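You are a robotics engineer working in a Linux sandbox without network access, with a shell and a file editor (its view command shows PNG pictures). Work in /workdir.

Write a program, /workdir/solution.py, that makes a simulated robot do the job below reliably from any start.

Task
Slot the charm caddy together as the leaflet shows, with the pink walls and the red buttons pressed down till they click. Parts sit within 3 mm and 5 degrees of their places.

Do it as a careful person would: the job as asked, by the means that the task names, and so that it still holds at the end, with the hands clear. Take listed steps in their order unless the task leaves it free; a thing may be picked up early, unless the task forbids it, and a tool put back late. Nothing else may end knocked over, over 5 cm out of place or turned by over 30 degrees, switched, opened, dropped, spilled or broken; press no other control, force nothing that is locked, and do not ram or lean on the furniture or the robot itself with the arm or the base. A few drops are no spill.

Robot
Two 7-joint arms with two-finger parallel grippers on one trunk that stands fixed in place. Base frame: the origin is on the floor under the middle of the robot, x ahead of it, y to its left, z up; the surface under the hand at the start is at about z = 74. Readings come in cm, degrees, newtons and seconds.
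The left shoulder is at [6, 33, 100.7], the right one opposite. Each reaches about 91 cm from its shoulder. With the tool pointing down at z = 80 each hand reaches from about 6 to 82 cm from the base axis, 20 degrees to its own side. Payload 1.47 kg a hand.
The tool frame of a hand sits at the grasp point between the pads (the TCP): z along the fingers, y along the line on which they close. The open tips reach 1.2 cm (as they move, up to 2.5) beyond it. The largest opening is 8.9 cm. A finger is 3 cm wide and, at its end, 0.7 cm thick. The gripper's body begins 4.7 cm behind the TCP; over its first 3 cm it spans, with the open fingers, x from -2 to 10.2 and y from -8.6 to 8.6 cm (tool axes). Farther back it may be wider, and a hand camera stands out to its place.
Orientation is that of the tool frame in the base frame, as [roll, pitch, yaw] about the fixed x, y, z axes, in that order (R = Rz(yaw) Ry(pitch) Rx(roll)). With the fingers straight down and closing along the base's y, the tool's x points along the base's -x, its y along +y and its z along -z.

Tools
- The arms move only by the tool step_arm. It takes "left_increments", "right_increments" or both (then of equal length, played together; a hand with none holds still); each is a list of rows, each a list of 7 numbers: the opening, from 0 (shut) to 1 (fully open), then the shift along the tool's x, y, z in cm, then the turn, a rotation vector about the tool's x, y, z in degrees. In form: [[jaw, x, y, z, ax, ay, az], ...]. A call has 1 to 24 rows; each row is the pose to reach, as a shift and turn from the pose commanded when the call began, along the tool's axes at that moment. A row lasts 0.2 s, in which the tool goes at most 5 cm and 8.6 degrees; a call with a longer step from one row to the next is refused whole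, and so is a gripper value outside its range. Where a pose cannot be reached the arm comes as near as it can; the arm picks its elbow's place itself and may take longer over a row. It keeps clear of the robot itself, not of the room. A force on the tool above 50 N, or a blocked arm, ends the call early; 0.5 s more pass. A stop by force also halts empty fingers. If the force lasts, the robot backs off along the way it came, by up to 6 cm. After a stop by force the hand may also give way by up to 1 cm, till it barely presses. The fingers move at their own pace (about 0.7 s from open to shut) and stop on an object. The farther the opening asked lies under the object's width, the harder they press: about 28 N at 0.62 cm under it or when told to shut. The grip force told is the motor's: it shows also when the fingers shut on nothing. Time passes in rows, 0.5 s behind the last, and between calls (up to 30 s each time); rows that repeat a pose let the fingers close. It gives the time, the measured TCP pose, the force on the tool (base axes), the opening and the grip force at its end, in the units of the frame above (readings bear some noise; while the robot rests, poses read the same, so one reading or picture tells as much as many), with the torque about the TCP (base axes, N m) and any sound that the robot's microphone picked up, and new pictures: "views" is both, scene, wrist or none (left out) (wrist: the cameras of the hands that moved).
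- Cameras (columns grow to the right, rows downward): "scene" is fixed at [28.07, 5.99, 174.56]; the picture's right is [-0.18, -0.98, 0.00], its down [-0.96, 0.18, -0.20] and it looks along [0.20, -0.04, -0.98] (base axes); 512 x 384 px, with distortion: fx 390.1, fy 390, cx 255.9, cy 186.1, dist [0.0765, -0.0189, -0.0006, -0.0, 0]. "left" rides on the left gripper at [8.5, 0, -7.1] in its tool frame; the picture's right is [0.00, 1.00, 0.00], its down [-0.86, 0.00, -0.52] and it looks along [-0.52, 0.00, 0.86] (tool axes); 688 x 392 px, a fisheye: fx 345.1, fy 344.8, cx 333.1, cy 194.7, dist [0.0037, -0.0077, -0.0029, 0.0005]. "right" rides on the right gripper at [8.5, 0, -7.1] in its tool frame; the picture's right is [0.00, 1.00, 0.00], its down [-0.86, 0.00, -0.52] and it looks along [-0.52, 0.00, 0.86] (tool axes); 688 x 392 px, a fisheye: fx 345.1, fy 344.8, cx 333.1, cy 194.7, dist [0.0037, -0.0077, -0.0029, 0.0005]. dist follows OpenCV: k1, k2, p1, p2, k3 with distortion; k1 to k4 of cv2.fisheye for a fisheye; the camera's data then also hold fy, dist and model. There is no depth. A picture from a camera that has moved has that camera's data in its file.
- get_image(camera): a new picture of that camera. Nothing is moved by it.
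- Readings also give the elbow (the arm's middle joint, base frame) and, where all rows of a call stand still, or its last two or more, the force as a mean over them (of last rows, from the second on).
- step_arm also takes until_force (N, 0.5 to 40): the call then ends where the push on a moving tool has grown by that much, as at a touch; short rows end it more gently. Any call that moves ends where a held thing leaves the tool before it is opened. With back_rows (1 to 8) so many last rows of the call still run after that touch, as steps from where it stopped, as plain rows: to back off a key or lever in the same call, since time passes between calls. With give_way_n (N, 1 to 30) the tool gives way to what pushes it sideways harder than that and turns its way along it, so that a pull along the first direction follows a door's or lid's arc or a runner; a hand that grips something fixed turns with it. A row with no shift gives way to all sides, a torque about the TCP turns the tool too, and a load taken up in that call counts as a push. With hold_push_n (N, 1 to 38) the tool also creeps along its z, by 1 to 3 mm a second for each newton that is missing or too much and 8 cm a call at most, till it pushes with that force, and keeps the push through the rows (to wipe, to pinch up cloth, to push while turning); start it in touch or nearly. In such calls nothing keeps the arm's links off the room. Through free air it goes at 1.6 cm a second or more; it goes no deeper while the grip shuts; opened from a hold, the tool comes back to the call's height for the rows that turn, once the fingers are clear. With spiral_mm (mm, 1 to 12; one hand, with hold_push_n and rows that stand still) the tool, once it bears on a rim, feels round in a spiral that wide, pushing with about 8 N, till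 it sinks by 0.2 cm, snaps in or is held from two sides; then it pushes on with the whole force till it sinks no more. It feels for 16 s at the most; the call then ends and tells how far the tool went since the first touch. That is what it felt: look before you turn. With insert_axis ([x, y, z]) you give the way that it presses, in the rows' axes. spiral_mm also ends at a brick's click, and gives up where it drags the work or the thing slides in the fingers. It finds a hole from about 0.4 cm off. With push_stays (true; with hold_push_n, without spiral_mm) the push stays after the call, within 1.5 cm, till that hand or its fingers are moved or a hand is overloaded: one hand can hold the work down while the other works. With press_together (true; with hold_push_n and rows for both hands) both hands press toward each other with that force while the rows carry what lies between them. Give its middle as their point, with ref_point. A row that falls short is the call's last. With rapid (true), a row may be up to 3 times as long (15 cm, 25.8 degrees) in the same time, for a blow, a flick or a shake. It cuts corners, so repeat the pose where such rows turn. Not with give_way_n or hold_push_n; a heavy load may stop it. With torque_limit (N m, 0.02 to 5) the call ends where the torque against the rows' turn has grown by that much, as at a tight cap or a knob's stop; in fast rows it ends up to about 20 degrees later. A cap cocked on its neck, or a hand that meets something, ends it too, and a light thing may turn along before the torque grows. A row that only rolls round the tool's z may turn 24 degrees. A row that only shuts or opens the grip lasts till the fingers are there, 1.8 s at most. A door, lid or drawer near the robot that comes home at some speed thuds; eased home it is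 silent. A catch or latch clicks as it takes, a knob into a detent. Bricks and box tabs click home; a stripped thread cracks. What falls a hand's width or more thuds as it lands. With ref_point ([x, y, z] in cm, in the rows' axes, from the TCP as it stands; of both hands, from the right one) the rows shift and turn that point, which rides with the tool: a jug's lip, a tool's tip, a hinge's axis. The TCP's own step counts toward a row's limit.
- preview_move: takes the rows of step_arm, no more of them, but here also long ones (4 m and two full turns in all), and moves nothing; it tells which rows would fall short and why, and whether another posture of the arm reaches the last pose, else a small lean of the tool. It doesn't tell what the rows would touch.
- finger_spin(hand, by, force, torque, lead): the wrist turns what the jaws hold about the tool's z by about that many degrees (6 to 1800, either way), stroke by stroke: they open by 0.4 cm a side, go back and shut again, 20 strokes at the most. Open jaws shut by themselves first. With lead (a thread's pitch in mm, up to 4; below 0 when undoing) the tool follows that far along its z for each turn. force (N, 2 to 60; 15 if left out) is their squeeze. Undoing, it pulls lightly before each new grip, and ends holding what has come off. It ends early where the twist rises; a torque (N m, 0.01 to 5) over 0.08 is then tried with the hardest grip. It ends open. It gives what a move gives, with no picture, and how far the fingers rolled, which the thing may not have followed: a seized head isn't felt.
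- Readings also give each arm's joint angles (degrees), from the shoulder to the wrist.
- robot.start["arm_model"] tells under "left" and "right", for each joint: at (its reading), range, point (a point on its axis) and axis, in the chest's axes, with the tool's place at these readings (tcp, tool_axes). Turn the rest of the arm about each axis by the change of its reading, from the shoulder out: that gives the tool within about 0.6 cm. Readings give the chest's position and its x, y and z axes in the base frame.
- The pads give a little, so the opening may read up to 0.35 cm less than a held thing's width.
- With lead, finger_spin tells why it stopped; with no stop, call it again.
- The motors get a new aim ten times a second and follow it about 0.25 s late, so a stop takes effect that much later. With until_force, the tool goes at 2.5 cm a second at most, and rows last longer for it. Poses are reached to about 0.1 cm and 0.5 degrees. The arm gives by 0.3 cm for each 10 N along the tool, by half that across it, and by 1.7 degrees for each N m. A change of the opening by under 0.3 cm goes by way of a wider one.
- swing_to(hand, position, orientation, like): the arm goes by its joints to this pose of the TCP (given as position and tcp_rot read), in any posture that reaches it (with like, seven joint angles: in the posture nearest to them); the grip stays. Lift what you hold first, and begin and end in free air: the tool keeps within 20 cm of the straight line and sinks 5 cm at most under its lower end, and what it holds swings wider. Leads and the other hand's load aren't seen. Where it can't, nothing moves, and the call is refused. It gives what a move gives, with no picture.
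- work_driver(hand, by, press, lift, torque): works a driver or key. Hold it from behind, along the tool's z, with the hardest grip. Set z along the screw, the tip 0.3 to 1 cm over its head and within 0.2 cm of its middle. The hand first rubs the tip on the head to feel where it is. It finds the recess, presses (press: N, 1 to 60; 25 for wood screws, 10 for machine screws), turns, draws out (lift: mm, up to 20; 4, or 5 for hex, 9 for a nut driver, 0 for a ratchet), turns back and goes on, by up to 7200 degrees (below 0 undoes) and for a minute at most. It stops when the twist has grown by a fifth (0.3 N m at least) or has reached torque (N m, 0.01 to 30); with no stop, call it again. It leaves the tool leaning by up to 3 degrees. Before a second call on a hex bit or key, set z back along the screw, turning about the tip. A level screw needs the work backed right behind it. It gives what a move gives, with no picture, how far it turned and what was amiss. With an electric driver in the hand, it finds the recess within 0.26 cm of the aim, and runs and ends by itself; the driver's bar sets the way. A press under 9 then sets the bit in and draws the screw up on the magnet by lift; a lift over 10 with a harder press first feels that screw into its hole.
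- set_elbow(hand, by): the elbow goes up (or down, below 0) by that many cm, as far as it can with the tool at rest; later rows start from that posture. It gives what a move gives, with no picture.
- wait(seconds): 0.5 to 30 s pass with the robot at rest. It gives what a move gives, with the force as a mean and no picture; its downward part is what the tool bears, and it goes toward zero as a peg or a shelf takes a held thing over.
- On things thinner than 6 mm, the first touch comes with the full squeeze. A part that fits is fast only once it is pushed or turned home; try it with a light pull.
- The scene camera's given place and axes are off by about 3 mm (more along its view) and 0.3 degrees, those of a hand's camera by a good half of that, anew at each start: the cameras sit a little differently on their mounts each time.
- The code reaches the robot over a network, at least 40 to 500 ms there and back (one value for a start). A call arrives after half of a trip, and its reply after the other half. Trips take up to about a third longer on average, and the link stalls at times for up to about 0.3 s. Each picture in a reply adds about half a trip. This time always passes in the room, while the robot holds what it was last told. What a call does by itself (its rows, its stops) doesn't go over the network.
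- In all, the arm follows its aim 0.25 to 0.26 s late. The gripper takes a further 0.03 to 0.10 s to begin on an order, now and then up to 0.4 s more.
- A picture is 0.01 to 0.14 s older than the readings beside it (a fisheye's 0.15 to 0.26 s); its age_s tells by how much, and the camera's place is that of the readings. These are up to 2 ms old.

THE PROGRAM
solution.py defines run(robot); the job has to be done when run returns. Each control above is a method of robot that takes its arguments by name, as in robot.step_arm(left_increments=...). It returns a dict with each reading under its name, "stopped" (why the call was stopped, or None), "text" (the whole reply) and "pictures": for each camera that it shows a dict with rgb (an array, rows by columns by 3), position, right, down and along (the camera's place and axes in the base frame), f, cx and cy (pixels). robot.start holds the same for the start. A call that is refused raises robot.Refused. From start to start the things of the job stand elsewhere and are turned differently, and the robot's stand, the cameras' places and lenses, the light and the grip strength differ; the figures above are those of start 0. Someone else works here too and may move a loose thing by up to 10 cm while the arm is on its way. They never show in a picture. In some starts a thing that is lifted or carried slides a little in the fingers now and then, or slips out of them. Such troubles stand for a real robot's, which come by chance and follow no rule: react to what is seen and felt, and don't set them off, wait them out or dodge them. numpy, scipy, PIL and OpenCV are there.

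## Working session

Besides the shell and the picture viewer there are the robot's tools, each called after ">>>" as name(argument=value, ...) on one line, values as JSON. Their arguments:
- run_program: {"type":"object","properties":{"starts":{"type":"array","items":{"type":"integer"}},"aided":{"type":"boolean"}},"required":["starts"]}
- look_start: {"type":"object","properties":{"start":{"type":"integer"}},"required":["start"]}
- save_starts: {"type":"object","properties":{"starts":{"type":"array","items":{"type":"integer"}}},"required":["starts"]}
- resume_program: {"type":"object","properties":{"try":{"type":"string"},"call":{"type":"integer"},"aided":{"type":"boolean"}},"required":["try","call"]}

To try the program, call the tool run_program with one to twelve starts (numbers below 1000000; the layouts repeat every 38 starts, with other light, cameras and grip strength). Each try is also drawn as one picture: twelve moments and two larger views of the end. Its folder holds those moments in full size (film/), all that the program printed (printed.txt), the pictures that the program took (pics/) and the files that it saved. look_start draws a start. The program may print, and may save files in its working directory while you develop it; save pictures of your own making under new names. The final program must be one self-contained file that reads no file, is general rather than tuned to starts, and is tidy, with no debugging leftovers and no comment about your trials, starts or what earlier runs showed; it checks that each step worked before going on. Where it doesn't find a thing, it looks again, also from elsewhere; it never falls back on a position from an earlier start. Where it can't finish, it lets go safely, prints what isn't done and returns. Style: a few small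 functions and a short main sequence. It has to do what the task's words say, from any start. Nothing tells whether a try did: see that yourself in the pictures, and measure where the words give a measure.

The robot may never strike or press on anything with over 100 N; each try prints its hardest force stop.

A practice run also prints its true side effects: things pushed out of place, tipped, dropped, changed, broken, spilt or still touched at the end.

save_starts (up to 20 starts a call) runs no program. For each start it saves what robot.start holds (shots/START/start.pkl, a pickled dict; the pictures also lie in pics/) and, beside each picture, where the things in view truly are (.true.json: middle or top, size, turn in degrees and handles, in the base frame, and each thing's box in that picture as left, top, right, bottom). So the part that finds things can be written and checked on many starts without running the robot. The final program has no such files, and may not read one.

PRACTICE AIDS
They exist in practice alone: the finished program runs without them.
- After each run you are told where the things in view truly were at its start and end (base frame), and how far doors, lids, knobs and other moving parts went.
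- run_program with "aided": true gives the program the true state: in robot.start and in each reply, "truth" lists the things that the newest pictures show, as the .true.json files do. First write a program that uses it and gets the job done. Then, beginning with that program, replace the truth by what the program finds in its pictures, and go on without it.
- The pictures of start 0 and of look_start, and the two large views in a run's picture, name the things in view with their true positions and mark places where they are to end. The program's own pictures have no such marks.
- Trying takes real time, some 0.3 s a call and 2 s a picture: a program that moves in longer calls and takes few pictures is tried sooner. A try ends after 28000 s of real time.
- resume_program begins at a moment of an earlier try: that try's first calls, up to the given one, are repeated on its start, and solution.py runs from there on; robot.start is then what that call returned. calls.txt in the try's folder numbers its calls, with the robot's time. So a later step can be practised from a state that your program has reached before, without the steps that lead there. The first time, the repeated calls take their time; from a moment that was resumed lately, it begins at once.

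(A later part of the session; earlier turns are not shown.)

```bash
cd /workdir && cat > dev/rec.sh <<'E'
#!/bin/sh
for r in "$@"; do echo "== $r"; grep -E "DROPPED|STUCK|swing_to|< locate|< confirm False|Not finished|> refind|grip False|take_aim False|Error|> set_right|make_room|< hand_over|> set_down|< insert (None|[1-9])|< press" $r/log.txt | sed 's/J \[[^]]*\]//; s/  */ /g; s/stopped in.*//; s/above.*ERR\[/E[/; s/ERR\[.*False//' | cut -c1-110; done
E
dev/rec.sh runs/016*
```

```text
== runs/016_start12
 136.7 travel STUCK
 140.6 DROPPED [ 31.99 42.14 103.02] None thud
 239.6 < locate [71.23 32.34 78.29] up [0.88 0.05 0.48] E[long wall [-0.06 -0.11 -0.03] 0.5 tilt61]
 271.1 grip False
 303.1 < locate [71.37 32.58 77.86] up [0.41 0.01 0.91] E[long wall [-0.01 -0.03 -0.14] 0.5 tilt24]
 303.1 > make_room long wall
 303.1 < make_room False
 323.2 grip False
 355.4 < locate [71.2 32.55 77.36] up [0.35 0.01 0.94] E[long wall [-0.04 0.05 -0.71] 0.4 tilt24]
 355.4 > make_room long wall
 355.4 < make_room False
 379.5 grip False
 414.1 < locate [71.33 32.61 77.81] up [0.45 0.01 0.89] E[long wall [ 0.01 -0.02 -0.21] -0.5 tilt27]
 414.1 > make_room long wall
 414.1 < make_room False
 439.4 grip False
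 472.4 < locate [71.44 32.6 77.93] up [0.45 0.01 0.89] E[long wall [-0. -0.07 -0.05] -0.2 tilt27]
 472.4 > make_room long wall
 472.4 < make_room False
 497.9 grip False
 531.1 < locate [71.39 32.56 77.98] up [0.43 0.01 0.9 ] E[long wall [-0.04 -0. -0.02] -0.3 tilt27]
 531.1 > make_room long wall
 531.1 < make_room False
 557.5 grip False
 590.3 < locate [71.45 32.59 77.94] up [0.45 0.01 0.89] E[long wall [-0.01 0.02 -0.08] -0.2 tilt27]
 590.3 > make_room long wall
 590.3 < make_room False
 615.2 grip False
 646.5 < locate [71.41 32.6 77.81] up [0.46 0.01 0.89] E[long wall [ 0.01 -0.01 -0.21] -0.1 tilt27]
 646.5 > make_room long wall
 646.5 < make_room False
 671.9 grip False
 705.7 < locate [71.51 32.59 77.91] up [0.45 0.01 0.89] E[long wall [-0.01 -0.05 -0.07] 0.1 tilt27]
 705.7 > make_room long wall
 705.7 < make_room False
 732.8 grip False
 767.1 < locate [71.51 32.58 77.93] up [0.46 0.01 0.89] E[long wall [-0.02 -0.04 -0.06] 0.1 tilt27]
 767.1 > make_room long wall
 767.1 < make_room False
 795.7 grip False
 828.3 < locate [71.57 32.58 77.9 ] up [0.45 0.01 0.89] E[long wall [-0.02 -0.02 -0.1 ] 0.4 tilt27]
 828.3 > make_room long wall
 828.3 < make_room False
 854.9 grip False
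 890.3 < locate [71.62 32.57 77.92] up [0.45 0.02 0.89] E[long wall [-0.03 -0.06 -0.06] -0.5 tilt27]
 890.3 > make_room long wall
 890.3 < make_room False
 916.2 grip False
 949.1 < locate [71.61 32.57 77.93] up [0.45 0.02 0.89] E[long wall [-0.03 -0.04 -0.06] -0.4 tilt27]
 949.1 > make_room long wall
 949.1 < make_room False
 974.6 grip False
Not finished: the long wall could not be fitted. Still to be fitted: long wall, long wall, divider, end wall, 
== runs/016_start13
 90.9 travel STUCK
 94.5 DROPPED [ 32.15 42. 103.44] None None
 126.1 < locate [53.3 28.27 74.83] up [-0.98 0.03 -0.22] E[long wall [-0.07 -0.07 0.02] -0.3 tilt102]
 152.4 > set_right left
 155.4 DROPPED [52.77 21.6 86.2 ] 
 186.7 < locate [53.53 27.18 74.86] up [-0.97 0. -0.24] E[long wall [-0.08 -0.02 0.07] 0.7 tilt103]
 207.7 > set_right left
 234.6 < hand_over True
 234.6 > set_down right 
 295.9 < locate [47.9 14.01 76.83] up [ 0. -0. 1.] E[long wall [-0.01 0. -0.07] -0.0 tilt0]
 460.8 travel STUCK
 466.1 DROPPED [ 31.56 -41.81 103.08] None snap
 499.7 < locate [ 61.58 -12.61 77.24] up [-0.1 0.61 0.78] E[divider [-0.04 0.13 -0.18] -0.3 tilt38]
 499.7 > make_room divider
 514.8 < take_aim FalseERR[end wall [ 0.83 0.3 -0.05] -4.9 tilt5]
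 514.8 < make_room True
 545.4 < locate [ 61.56 -12.58 77.24] up [-0.1 0.6 0.79] E[divider [-0.03 0.12 -0.16] -0.6 tilt38]
 545.4 > make_room divider
 576.5 > set_down left 
 586.0 DROPPED [ 52.61 5.8 100.85] None snap
 625.6 < locate [62.62 -7.31 77.79] up [ 0.12 -0.8 0.59] E[end wall [ 0.02 -0.1 -0.06] -0.3 tilt54]
 625.6 > make_room divider
 625.6 < make_room False
 648.1 grip False
 681.6 < locate [ 61.4 -11.97 77.1 ] up [-0.13 0.69 0.71] E[divider [-0.09 -0.01 -0.13] -0.8 tilt46]
 709.8 grip False
 741.8 < locate [ 61.81 -13.59 77.09] up [ 0.13 -0.69 0.71] E[divider [-0. -0.14 -0.02] -0.1 tilt46]
 773.1 grip False
 809.1 < locate [ 61.9 -13.73 77.67] up [-0. 0.01 1. ] E[divider [ 0.08 -0.14 -0.03] -0.3 tilt0]
 885.7 grip False
 915.4 < locate [62.17 -7.75 76.88] up [ 0.07 -0.91 0.42] E[end wall [ 0.06 -0.04 0.04] 0.2 tilt65]
 941.4 > set_right right
 943.9 DROPPED [ 62.67 -13.15 94.9 ] 
 974.4 < locate [62.74 -7.87 76.79] up [ 0.16 -0.9 0.41] E[end wall [ 0.03 -0.04 0.07] 0.6 tilt66]
1003.2 > set_right right
1029.5 < hand_over True
1029.5 > set_down left 
1093.3 < locate [ 48.1 -12.03 80.09] up [ 0. -0. 1.] E[end wall [-0.02 0.17 -0.01] 0.2 tilt0]
1222.3 travel STUCK
1226.4 DROPPED [ 32.11 41.84 103.21] None snap
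1267.8 < locate [42.28 1.97 74.41] up [0. 0. 1.] E[handle bar [ 0.02 -0.04 -0.09] 0.1 tilt0]
1344.7 travel STUCK
1349.4 DROPPED [ 31.92 41.93 102.76] None thud
1457.0 < locate [71.09 9.34 74.3 ] up [0. 0. 1.] E[button [-0.01 0.04 -0.4 ] 0.0 tilt0]
1487.0 grip False
1520.6 < locate [71.1 9.35 74.31] up [0. 0. 1.] E[button [-0. 0.05 -0.39] 0.0 tilt0]
1548.1 grip False
1581.0 < locate [71.1 9.35 74.3 ] up [0. 0. 1.] E[button [ 0. 0.05 -0.4 ] 0.0 tilt0]
1613.6 grip False
1645.7 < locate [71.08 9.34 74.28] up [0. 0. 1.] E[button [-0.02 0.04 -0.42] 0.0 tilt0]
== runs/016_start14
 79.2 travel STUCK
 83.8 DROPPED [ 31.8 42. 103.55] None thud
 163.3 < locate [70.88 4.78 74.94] up [ 0.94 -0.29 -0.19] E[long wall [-0.03 -0.06 0. ] 8.1 tilt99]
 197.9 > set_right right
 221.8 < hand_over True
 221.8 > set_down left 
 230.8 travel STUCK
 288.4 < locate [ 49.99 -10.04 76.85] up [-0. -0. 1.] E[long wall [ 0.06 0.11 -0.05] -0.4 tilt0]
 422.6 travel STUCK
 427.3 DROPPED [ 32.05 -41.97 102.91] None thud
 464.3 < locate [ 63.79 -23.66 77.26] up [ 0.14 -0.99 0.02] E[divider [-0.11 -0.04 -0.06] -0.3 tilt90]
 464.3 > make_room divider
 488.5 > set_down right 
 494.6 travel STUCK
 498.2 DROPPED [ 32.06 -41.77 102.8 ] None thud
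 587.1 < locate [57.99 -8.68 78.55] up [0.23 0.7 0.68] E[end wall [ 0.11 -0.03 -0.05] -0.3 tilt47]
 613.2 > set_right right
 637.2 < hand_over True
 637.2 > set_down left 
 697.1 < locate [ 46.33 -18.12 76.42] up [-0. 0. 1.] E[divider [ 0.07 0.02 -0.08] -0.1 tilt0]
 718.9 DROPPED [ 46.28 -18.1 82.95] 
 751.3 < locate [ 46.38 -18.22 76.46] up [-0. 0. 1.] E[divider [-0.02 -0.02 -0.04] -0.5 tilt0]
 814.5 > set_right right
 835.3 < hand_over True
 835.3 > set_down left 
 847.2 travel STUCK
 910.1 < locate [ 46.25 -15.82 80.05] up [0. 0. 1.] E[end wall [-0. 0.09 -0.05] 0.4 tilt0]
 933.8 DROPPED [ 46.01 -16.02 95.5 ] 
 967.9 < locate [ 48.2 -14.78 80.04] up [0. 0. 1.] E[end wall [ 0.08 -0.06 -0.06] -0.4 tilt0]
1114.4 DROPPED [62.63 -0.22 94.64] None thud
1163.3 < locate [45.24 3.76 74.46] up [-0. 0. 1.] E[handle bar [-0. 0.05 -0.04] -0.1 tilt0]
1248.0 travel STUCK
1252.7 DROPPED [ 32.3 42.41 102.62] None thud
1364.7 < locate [ 43.28 -10.09 74.31] up [0. 0. 1.] E[button [-0.12 0.01 -0.39] 0.0 tilt0]
1399.3 grip False
1438.3 < locate [ 43.28 -10.07 74.32] up [0. 0. 1.] E[button [-0.12 0.03 -0.38] 0.0 tilt0]
1469.8 grip False
1509.3 < locate [ 43.29 -10.1 74.33] up [0. 0. 1.] E[button [-0.11 0. -0.37] 0.0 tilt0]
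1598.4 DROPPED [ 38.31 -12.18 79.8 ] 
1633.3 < locate [ 38.4 -12.15 74.31] up [0. 0. 1.] E[button [-0.1 0.05 -0.39] 0.0 tilt0]
1654.3 grip False
1686.7 < locate [ 38.4 -12.14 74.32] up [0. 0. 1.] E[button [-0.1 0.06 -0.38] 0.0 tilt0]
1715.0 grip False
1747.1 < locate [ 38.39 -12.15 74.29] up [0. 0. 1.] E[button [-0.11 0.05 -0.41] 0.0 tilt0]
1772.9 grip False
1808.2 < locate [ 38.4 -12.14 74.32] up [0. 0. 1.] E[button [-0.1 0.06 -0.38] 0.0 tilt0]
== runs/016_start15
 92.8 DROPPED [67.11 9.81 90.71] None None
 124.1 < locate [55.84 29.5 74.94] up [-0.95 -0.17 -0.26] E[long wall [ 0. -0.06 -0.02] 0.1 tilt104]
 124.1 > make_room long wall
 146.5 < make_room True
 177.0 < locate [55.52 28.22 74.24] up [-0.98 -0.18 0. ] E[long wall [-0.02 -0.06 -0.02] -80.2 tilt90]
 198.1 > set_right left
 225.6 < hand_over True
 225.6 > set_down right 
 284.9 < locate [52.2 0.03 76.83] up [ 0. -0. 1.] E[long wall [-0.03 0.01 -0.07] -0.1 tilt0]
 414.7 travel STUCK
 420.1 DROPPED [ 31.75 42.01 102.94] None thud
 455.5 < locate [72.32 -2.66 75.02] up [-0.05 0.99 -0.13] E[divider [-0.02 0.03 0.04] -9.3 tilt100]
 455.5 > make_room divider
 483.4 < make_room True
 523.7 < locate [72.84 -2.01 74.95] up [-0.06 0.96 -0.27] E[divider [0.06 0.07 0.08] -1.7 tilt104]
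 523.7 > make_room divider
 523.7 < make_room False
 569.2 < locate [72.82 -1.98 74.94] up [-0.06 0.96 -0.28] E[divider [0.08 0.07 0.11] -0.8 tilt104]
 569.2 > make_room divider
 569.2 < make_room False
 621.2 < locate [72.58 -2.06 74.32] up [-0.07 1. -0.04] E[divider [0.01 0.02 0.14] -8.4 tilt90]
 621.2 > make_room divider
 646.4 > set_down right 
 658.8 DROPPED [ 52.18 0.02 100.92] None thud
 701.2 < locate [64.88 4.11 78.38] up [-0.46 0.89 -0.02] E[end wall [-0.06 -0.1 0.02] -0.8 tilt92]
 701.2 > make_room divider
 701.2 < make_room False
 725.0 grip False
 766.2 < locate [72.58 -2.03 74.29] up [-0.07 1. -0.05] E[divider [ 0.01 -0.01 0.17] 3.9 tilt90]
 790.1 > set_right right
 811.5 < hand_over True
 811.5 > set_down left 
 867.0 < locate [52.03 0.07 76.47] up [0.01 0.01 1. ] E[divider [ 0.04 0.01 -0.03] -0.2 tilt0]
1016.7 < insert None
1016.7 > set_down left 
1080.8 < locate [51.9 -0.11 76.44] up [-0. 0. 1.] E[divider [-0.08 0.05 -0.06] -0.1 tilt0]
1162.7 < press -0.047762013497518296
1188.5 grip False
1220.7 < locate [66.24 3.42 77.46] up [ 0.04 0.92 -0.38] E[end wall [-0.11 -0.12 -0.02] 0.0 tilt112]
1220.7 > make_room end wall
1252.3 < make_room True
1283.4 < locate [67.64 0.95 77.48] up [ 0.01 0.93 -0.37] E[end wall [-0.1 -0.09 -0. ] -0.9 tilt112]
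1283.4 > make_room end wall
1318.3 < make_room True
1351.1 < locate [69.24 -1.53 77.31] up [-0.11 0.97 -0.2 ] E[end wall [0.06 0.01 0.17] -0.5 tilt102]
1351.1 > make_room end wall
1376.8 < make_room True
1407.7 < locate [69.5 -2.07 76.33] up [-0.27 0.95 -0.17] E[end wall [-0.03 0.06 0.12] -1.3 tilt100]
1407.7 > make_room end wall
1436.9 < make_room True
1471.4 < locate [73.5 -4.57 76.02] up [-0.36 0.89 -0.28] E[end wall [-0.03 0.06 0.11] -2.3 tilt107]
1471.4 > make_room end wall
1497.7 < make_room True
1530.6 < locate [71.81 -2.69 75.79] up [-0.32 0.92 -0.25] E[end wall [-0.04 0.02 0.1 ] -2.1 tilt105]
1530.6 > make_room end wall
1559.2 < make_room True
1593.8 < locate [74.27 -3.55 75.71] up [-0.44 0.87 -0.24] E[end wall [-0.03 0.05 0.14] -1.4 tilt104]
1593.8 > make_room end wall
1623.3 < make_room True
1658.2 < locate [73.13 -1.51 75.44] up [-0.53 0.83 -0.18] E[end wall [0.02 0.05 0.11] -1.8 tilt100]
1658.2 > make_room end wall
1658.2 < make_room False
1697.3 grip False
1735.3 < locate [73.12 -1.51 75.42] up [-0.53 0.83 -0.18] E[end wall [0.03 0.03 0.12] -0.8 tilt100]
1735.3 > make_room end wall
1735.3 < make_room False
1771.9 grip False
1810.6 < locate [73.14 -1.51 75.43] up [-0.53 0.83 -0.18] E[end wall [0.01 0.05 0.1 ] -1.0 tilt100]
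1810.6 > make_room end wall
1810.6 < make_room False
1848.0 grip False
1887.6 < locate [73.15 -1.52 75.41] up [-0.53 0.83 -0.18] E[end wall [0.01 0.03 0.09] -1.4 tilt100]
1887.6 > make_room end wall
1887.6 < make_room False
1924.7 grip False
1963.8 < locate [73.17 -1.52 75.43] up [-0.53 0.83 -0.18] E[end wall [-0.01 0.04 0.07] -1.2 tilt100]
1963.8 > make_room end wall
1963.8 < make_room False
1997.9 grip False
2036.9 < locate [73.19 -1.55 75.43] up [-0.53 0.83 -0.18] E[end wall [0.02 0.06 0.18] -1.1 tilt100]
2036.9 > make_room end wall
2036.9 < make_room False
2075.4 grip False
Not finished: the end wall could not be fitted. Still to be fitted: end wall, end wall, handle bar, button, bu
```

```bash
cd /workdir && wc -l src/*.py && cat src/a_geom.py src/c_arm.py
```

```text
  196 src/a_geom.py
  340 src/b_vision.py
  163 src/c_arm.py
  295 src/d_plan.py
  564 src/e_steps.py
 1558 total
"""Slot the charm caddy together: long walls, divider, end walls, handle bar, buttons.

Lengths are in cm, angles in degrees, poses are 4 x 4 matrices in the base frame.
A part's frame has its origin at the middle of its foot, x along it and z up.
"""
from collections import namedtuple
from contextlib import suppress
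from copy import copy
from functools import lru_cache
from itertools import product

import cv2
import numpy as np
from scipy import ndimage
from scipy.optimize import least_squares
from scipy.spatial import KDTree
from scipy.spatial.transform import Rotation

TABLE = 74.0
UP = np.array([0.0, 0.0, 1.0])


class Trouble(Exception):
    """A step did not work out."""


class Dropped(Trouble):
    """The held part has left the fingers."""

    def __init__(self, arm, part):
        super().__init__(f"the {part.shape.name} slipped out of the fingers")
        self.arm = arm


# ---------------------------------------------------------------- poses

def pose(place=(0, 0, 0), yaw=0.0, pitch=0.0, roll=0.0):
    T = np.eye(4)
    T[:3, :3] = Rotation.from_euler("xyz", [roll, pitch, yaw], degrees=True).as_matrix()
    T[:3, 3] = place
    return T


def apply(T, points):
    return np.asarray(points, float) @ T[:3, :3].T + T[:3, 3]


def shifted(T, by):
    T = T.copy()
    T[:3, 3] += by
    return T


def inv(T):
    return np.linalg.inv(T)


def yaw_of(T):
    return np.degrees(np.arctan2(-T[0, 1], T[1, 1]))


def turn_of(T):
    return Rotation.from_matrix(T[:3, :3]).as_rotvec(degrees=True)


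def twist(values):
    """The pose of a shift and a rotation vector."""
    T = pose(values[:3])
    T[:3, :3] = Rotation.from_rotvec(values[3:6], degrees=True).as_matrix()
    return T


def norm(v, axis=-1):
    return np.linalg.norm(v, axis=axis)


def unit(v):
    return v / (norm(v)[..., None] + 1e-12)


# ---------------------------------------------------------------- the kit

def mirrored(half):
    return list(half) + [(-u, v) for u, v in half[::-1] if u != 0]


def rounded(half_x, half_y, radius, centre=(0, 0), steps=5):
    ring = []
    for k, (sx, sy) in enumerate([(1, 1), (-1, 1), (-1, -1), (1, -1)]):
        for a in np.radians(90 * k + 90 * (np.arange(steps) + 0.5) / steps):
            ring.append((centre[0] + sx * (half_x - radius) + radius * np.cos(a),
                         centre[1] + sy * (half_y - radius) + radius * np.sin(a)))
    return ring


def subdivided(ring, step):
    ring = np.asarray(ring, float)
    return np.vstack([np.linspace(a, b, int(norm(b - a) / step) + 1, endpoint=False)
                      for a, b in zip(ring, np.roll(ring, -1, 0))])


def depth_in(ring, spot):
    """How far a spot lies inside a polygon."""
    return cv2.pointPolygonTest(np.float32(ring), (float(spot[0]), float(spot[1])), True)


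class Shape:
    """A coloured plate: a counter-clockwise outline with holes, standing or lying."""

    def __init__(self, name, colour, outline, holes, thickness, standing):
        self.name, self.colour, self.thickness, self.standing = name, colour, thickness, standing
        axes = np.array([[1.0, 0, 0], [0, 0, 1], [0, -1, 0]]) if standing else np.eye(3)
        lift = np.zeros(3) if standing else UP * thickness / 2
        rings = [outline] + [hole[::-1] for hole in holes]
        self.half = axes[2] * thickness / 2
        self.rings = [subdivided(ring, 1.5) @ axes[:2] + lift for ring in rings]
        self.corners = np.vstack([self.rings[0] + self.half, self.rings[0] - self.half])
        self.height = self.corners[:, 2].max()
        self.middle, self.extent = UP * self.height / 2, self.corners[:, :2].max(0)
        edges = [e for ring in rings for e in self._edges(np.asarray(ring) @ axes[:2] + lift)]
        self.points, self.tangents, self.faces_a, self.faces_b = np.array(edges).transpose(1, 0, 2)
        face = np.array([spot for spot in product(np.arange(-9, 13, 0.2), repeat=2) if depth_in(outline, spot) > 0])
        self.skin = np.vstack([self.points] + [face @ axes[:2] + lift + sign * self.half for sign in (1, -1)])

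    def _edges(self, ring):
        """Points on the convex edges, each with its direction and its two faces' normals."""
        across = unit(self.half)
        for before, a, b in zip(np.roll(ring, 1, 0), ring, np.roll(ring, -1, 0)):
            side, last = np.cross(unit(b - a), across), np.cross(unit(a - before), across)
            count = max(1, round(norm(b - a) / 0.25))
            for i, sign in product(range(count), (1, -1)):
                yield a + (b - a) * (i + 0.5) / count + sign * self.half, unit(b - a), side, sign * across
            if np.cross(last, side) @ across > 0:
                for s in np.linspace(-0.6, 0.6, 4):
                    yield a + s * self.half, across, last, side


def notch(x, mouth, end):
    return [(x + 0.36, mouth), (x + 0.36, end), (x - 0.36, end), (x - 0.36, mouth)]


CROSS_FOOT = notch(4.0, 0, 2.5)[::-1] + [(5.6, 0)]
HEART = mirrored([(0, 5.3), (1.05, 6.35), (1.2, 7.1), (0.95, 7.7), (0.5, 7.85), (0, 7.4)])
FLOOR = Shape("floor", "teal", rounded(9.0, 5.8, 0.8),
              [rounded(1.26, 0.36, 0.01, c, 1) for c in product((-3.6, 3.6), (-4.0, 4.0))], 1.0, False)
LONG_WALL = Shape("long wall", "pink", mirrored(
    [(2.4, 0.9), (2.4, 0), (4.8, 0), (4.8, 0.9), (8.8, 0.9), (8.8, 5.9)]
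    + notch(7.2, 5.9, 3.4) + notch(0, 5.9, 3.4)[:2]), [], 0.6, True)
DIVIDER = Shape("divider", "yellow", mirrored(CROSS_FOOT + [(5.6, 5.0)]), [], 0.6, True)
END_WALL = Shape("end wall", "blue", mirrored(
    CROSS_FOOT + [(5.6, 5.5), (1.4, 10.4), (0.3, 10.4), (0.3, 11.8), (0.1, 12.1)]), [HEART], 0.6, True)
BAR = Shape("handle bar", "green", rounded(8.8, 1.3, 1.2),
            [rounded(0.37, 0.37, 0.37, (x, 0), 2) for x in (-7.2, 7.2)], 1.0, False)
BUTTON = Shape("button", "red", rounded(1.05, 1.05, 1.05), [], 1.4, False)
LONG_RACK = Shape("rack", None, rounded(7.5, 4.7, 0.01, steps=1), [], 3.0, False)
END_RACK = Shape("rack", None, rounded(6.0, 7.2, 0.01, steps=1), [], 3.0, False)


class Part:
    """A thing on the table. Its group lists what moves with it; under `above` it is hidden."""

    def __init__(self, shape, T, above=0.0):
        self.shape, self.T, self.above, self.group = shape, T, above, [self]
        self.handled, self.doubtful, self.failures = False, False, []

    @property
    def place(self):
        return self.T[:3, 3]

    @property
    def middle(self):
        return apply(self.T, self.shape.middle)

    @property
    def upright(self):
        return self.T[2, 2] > 0.75

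    def join(self, group):
        self.group.remove(self)
        self.group = group
        group.append(self)


def grouped(*parts):
    for part in parts[1:]:
        part.join(parts[0].group)
    return parts[0].group


def copies(parts, motion=np.eye(4)):
    return [Part(part.shape, motion @ part.T, part.above) for part in parts]


def move_group(group, motion):
    for part in group:
        part.T = motion @ part.T


# ---------------------------------------------------------------- the arms

DOWN = np.diag([-1.0, 1.0, -1.0, 1.0])
FULL_GAP = 8.9
FAR_REACH = 63.6


def tool(place, yaw=0.0, lean=0.0):
    """A tool pose with the fingers down; a negative lean turns them away from the camera's side."""
    return pose(place, yaw, lean) @ DOWN


def lean_of(T):
    return np.degrees(np.arcsin(T[2, 0]))


def raised(T, by):
    """A tool pose drawn back, as nearly upward as a part between the fingers allows."""
    return shifted(T, by * unit(UP - T[2, 1] * T[:3, 1]))


def tip_length(gap):
    return 2.5 - 1.3 * (gap / FULL_GAP) ** 3


@lru_cache(None)
def hand_points(gap, shut_to=FULL_GAP):
    """Points on the underside of the fingers as they shut, the linkage, the body and the camera (tool frame)."""
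    wide, tip, shut_to = 0.37 * (gap - 1.4), tip_length(gap), min(gap, shut_to)
    # Each strip lists rows of (half width in x, y, z).
    strips = [[(1.5, shut_to / 2 + 0.2, tip_length(shut_to)), (1.5, gap / 2 + 0.75, tip), (1.5, gap / 2 + 1.3, 1.0),
               (1.5, gap / 2 + 1.4, -1.2), (1.4, 3.3 + wide, -2.8), (0.8, 4.0 + wide, -3.1), (0.8, 5.8 + wide, -4.0)],
              [(2.3, 0.3, -4.4), (2.3, 3.5, -4.4), (2.3, 4.6, -4.7), (3.0, 5.2, -6.0), (3.2, 0.3, -6.0)],
              [(4.0, 0.3, -7.7), (3.8, 2.5, -7.7), (4.2, 2.5, -9.4), (4.5, 0.3, -9.4), (4.6, 1.0, -11.5)]]
    rows = [row for strip in strips for a, b in zip(strip, strip[1:])
            for row in np.linspace(a, b, int(norm(np.subtract(b, a)[1:]) / 0.55) + 2)]
    points = [(x, side * y, z) for half, y, z in rows for side in (-1, 1)
              for x in np.linspace(-half, half, int(half / 0.35) + 2)]
    camera = [(x, y, z) for x, z in ((5.0, -9.5), (7.6, -7.2), (8.5, -6.6), (9.3, -6.0), (10.3, -7.2), (11.2, -8.5))
              for y in np.linspace(-1.8, 1.8, 6)]
    return np.unique(points + camera, axis=0)


class Arm:
    def __init__(self, cell, name):
        self.cell, self.name = cell, name
        self.side = 1 if name == "left" else -1
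        self.shoulder = np.array(cell.reply["chest position"]) + cell.robot.start["arm_model"][name]["point"][0]
        self.opening, self.mount = FULL_GAP, None
        self.held, self.grip, self.width = None, None, None

    def read(self, what):
        return self.cell.reply[f"{self.name}_{what}"]

    @property
    def T(self):
        roll, pitch, yaw = self.read("tcp_rot")
        return pose(self.read("position"), yaw, pitch, roll)

    def stretch(self, T):
        """The distance from the shoulder to the wrist with the tool at T (or at each of several poses)."""
        axis = T[..., :3, 2]
        back = self.shoulder - T[..., :3, 3] + 24.7 * axis
        along = np.sum(back * axis, -1)
        return np.hypot(along, np.sqrt(np.maximum(0, norm(back) ** 2 - along ** 2)) - 7.6)

    def footprint(self, T):
        """Points along the arm as seen from above, with the tool at T."""
        wrist = T[:2, 3] - 24.7 * T[:2, 2]
        return np.vstack([np.linspace(self.shoulder[:2], wrist, 12), T[:2, 3]])

    def bearing(self, place):
        return np.degrees(np.arctan2(place[1] - self.shoulder[1], place[0] - self.shoulder[0]))

    def wrist_turn(self, T):
        """How far the last joint is wound: its range runs from about 5 to 355."""
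        return (self.side * (yaw_of(T) - self.bearing(T[:3, 3] - 24.7 * T[:3, 2]))) % 360

    def wrist_bend(self, T):
        """Roughly how far the wrist is bent down; on its way through 0 the forearm may spin over."""
        wrist = T[:3, 3] - 24.7 * T[:3, 2] - self.shoulder
        outward = np.degrees(np.arctan2(T[:2, 2] @ unit(wrist[:2]), -T[2, 2]))
        return 0.72 * norm(wrist[:2]) + 1.66 * wrist[2] - outward - 3

    @property
    def spun_over(self):
        return abs(self.read("joint angles")[4]) > 110

    def within_reach(self, T):
        """T, drawn toward the shoulder if it lies too far out."""
        for _ in range(6):
            inward = unit((self.shoulder - T[:3, 3] + 24.7 * T[:3, 2]) * [1, 1, 0])
            T = shifted(T, inward * max(0, self.stretch(T) - FAR_REACH))
        return T

    def play(self, poses, **options):
        """One call that takes the tool through the poses; returns why it was stopped, if it was."""
        now = inv(self.T)
        rows = np.array([[self.opening / FULL_GAP, *(now @ T)[:3, 3], *turn_of(now @ T)] for T in poses])
        self.cell.call("step_arm", **{f"{self.name}_increments": rows.tolist()}, views="none", **options)
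        if self.held and self.read("finger_gap") < self.width - 0.4:
            part, self.held = self.held, None
            part.T = self.T @ self.grip
            raise Dropped(self, part)
        return self.cell.reply["stopped"]

    def line(self, goal, step):
        """Poses from here to goal, turning the way that the last joint allows."""
        start = self.T
        wound = self.wrist_turn(start)
        wound += 360 * round((self.read("joint angles")[6] + 180 - wound) / 360)
        expected = self.side * (self.wrist_turn(goal) - wound)
        turn = yaw_of(goal) - yaw_of(start)
        turn = (turn + 180) % 360 - 180
        if norm(goal[:3, 3] - start[:3, 3]) > 12 or abs(turn) > 15:
            turn += 360 * round((expected - turn) / 360)
        leans = [turn_of(pose(yaw=-yaw_of(T)) @ T @ DOWN) for T in (start, goal)]
        count = max(norm(goal[:3, 3] - start[:3, 3]) / step, abs(turn) / 7.5) + norm(leans[1] - leans[0]) / 7.5
        poses = []
        for s in np.linspace(0, 1, int(count) + 2)[1:]:
            lean = twist(np.append(np.zeros(3), (1 - s) * leans[0] + s * leans[1]))
            T = pose((1 - s) * start[:3, 3] + s * goal[:3, 3], yaw_of(start) + s * turn) @ lean @ DOWN
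            poses.append(self.within_reach(T))
        return poses

    def move(self, goal, step=2.5, **options):
        """Go to goal in a straight line; False if the hand met something or fell short."""
        for _ in range(8):
            poses = self.line(goal, step)
            poses += poses[-1:] * 2
            stopped = self.play(poses[:24], **options)
            if stopped and "left the tool" not in stopped:
                return False
            if not stopped and len(poses) <= 24:
                break
        miss = inv(poses[-1]) @ self.T
        return norm(miss[:3, 3]) < 2.5 and norm(turn_of(miss)) < 10

    def raise_elbow(self):
        """Bring the elbow back up if it has wandered to one side."""
        out = unit((self.T[:3, 3] - 24.7 * self.T[:3, 2] - self.shoulder) * [1, 1, 0])
        if abs(np.cross(out, UP) @ (self.read("elbow") - self.shoulder)) > 13:
            self.cell.call("set_elbow", hand=self.name, by=20)

    def load(self):
        """The weight that the tool bears."""
        self.cell.call("wait", seconds=1.5)
        return -self.read("mean force")[2]

    def shift(self, by, step=1.5, **options):
        return self.move(shifted(self.T, by), step, **options)

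    def draw_back(self, by, step=1.5):
        return self.move(raised(self.T, by), step)

    def set_opening(self, gap):
        self.opening = gap
        self.play([self.T] * 2)

    def look(self):
        return View(self.cell.picture(self.name), self.mount)
```

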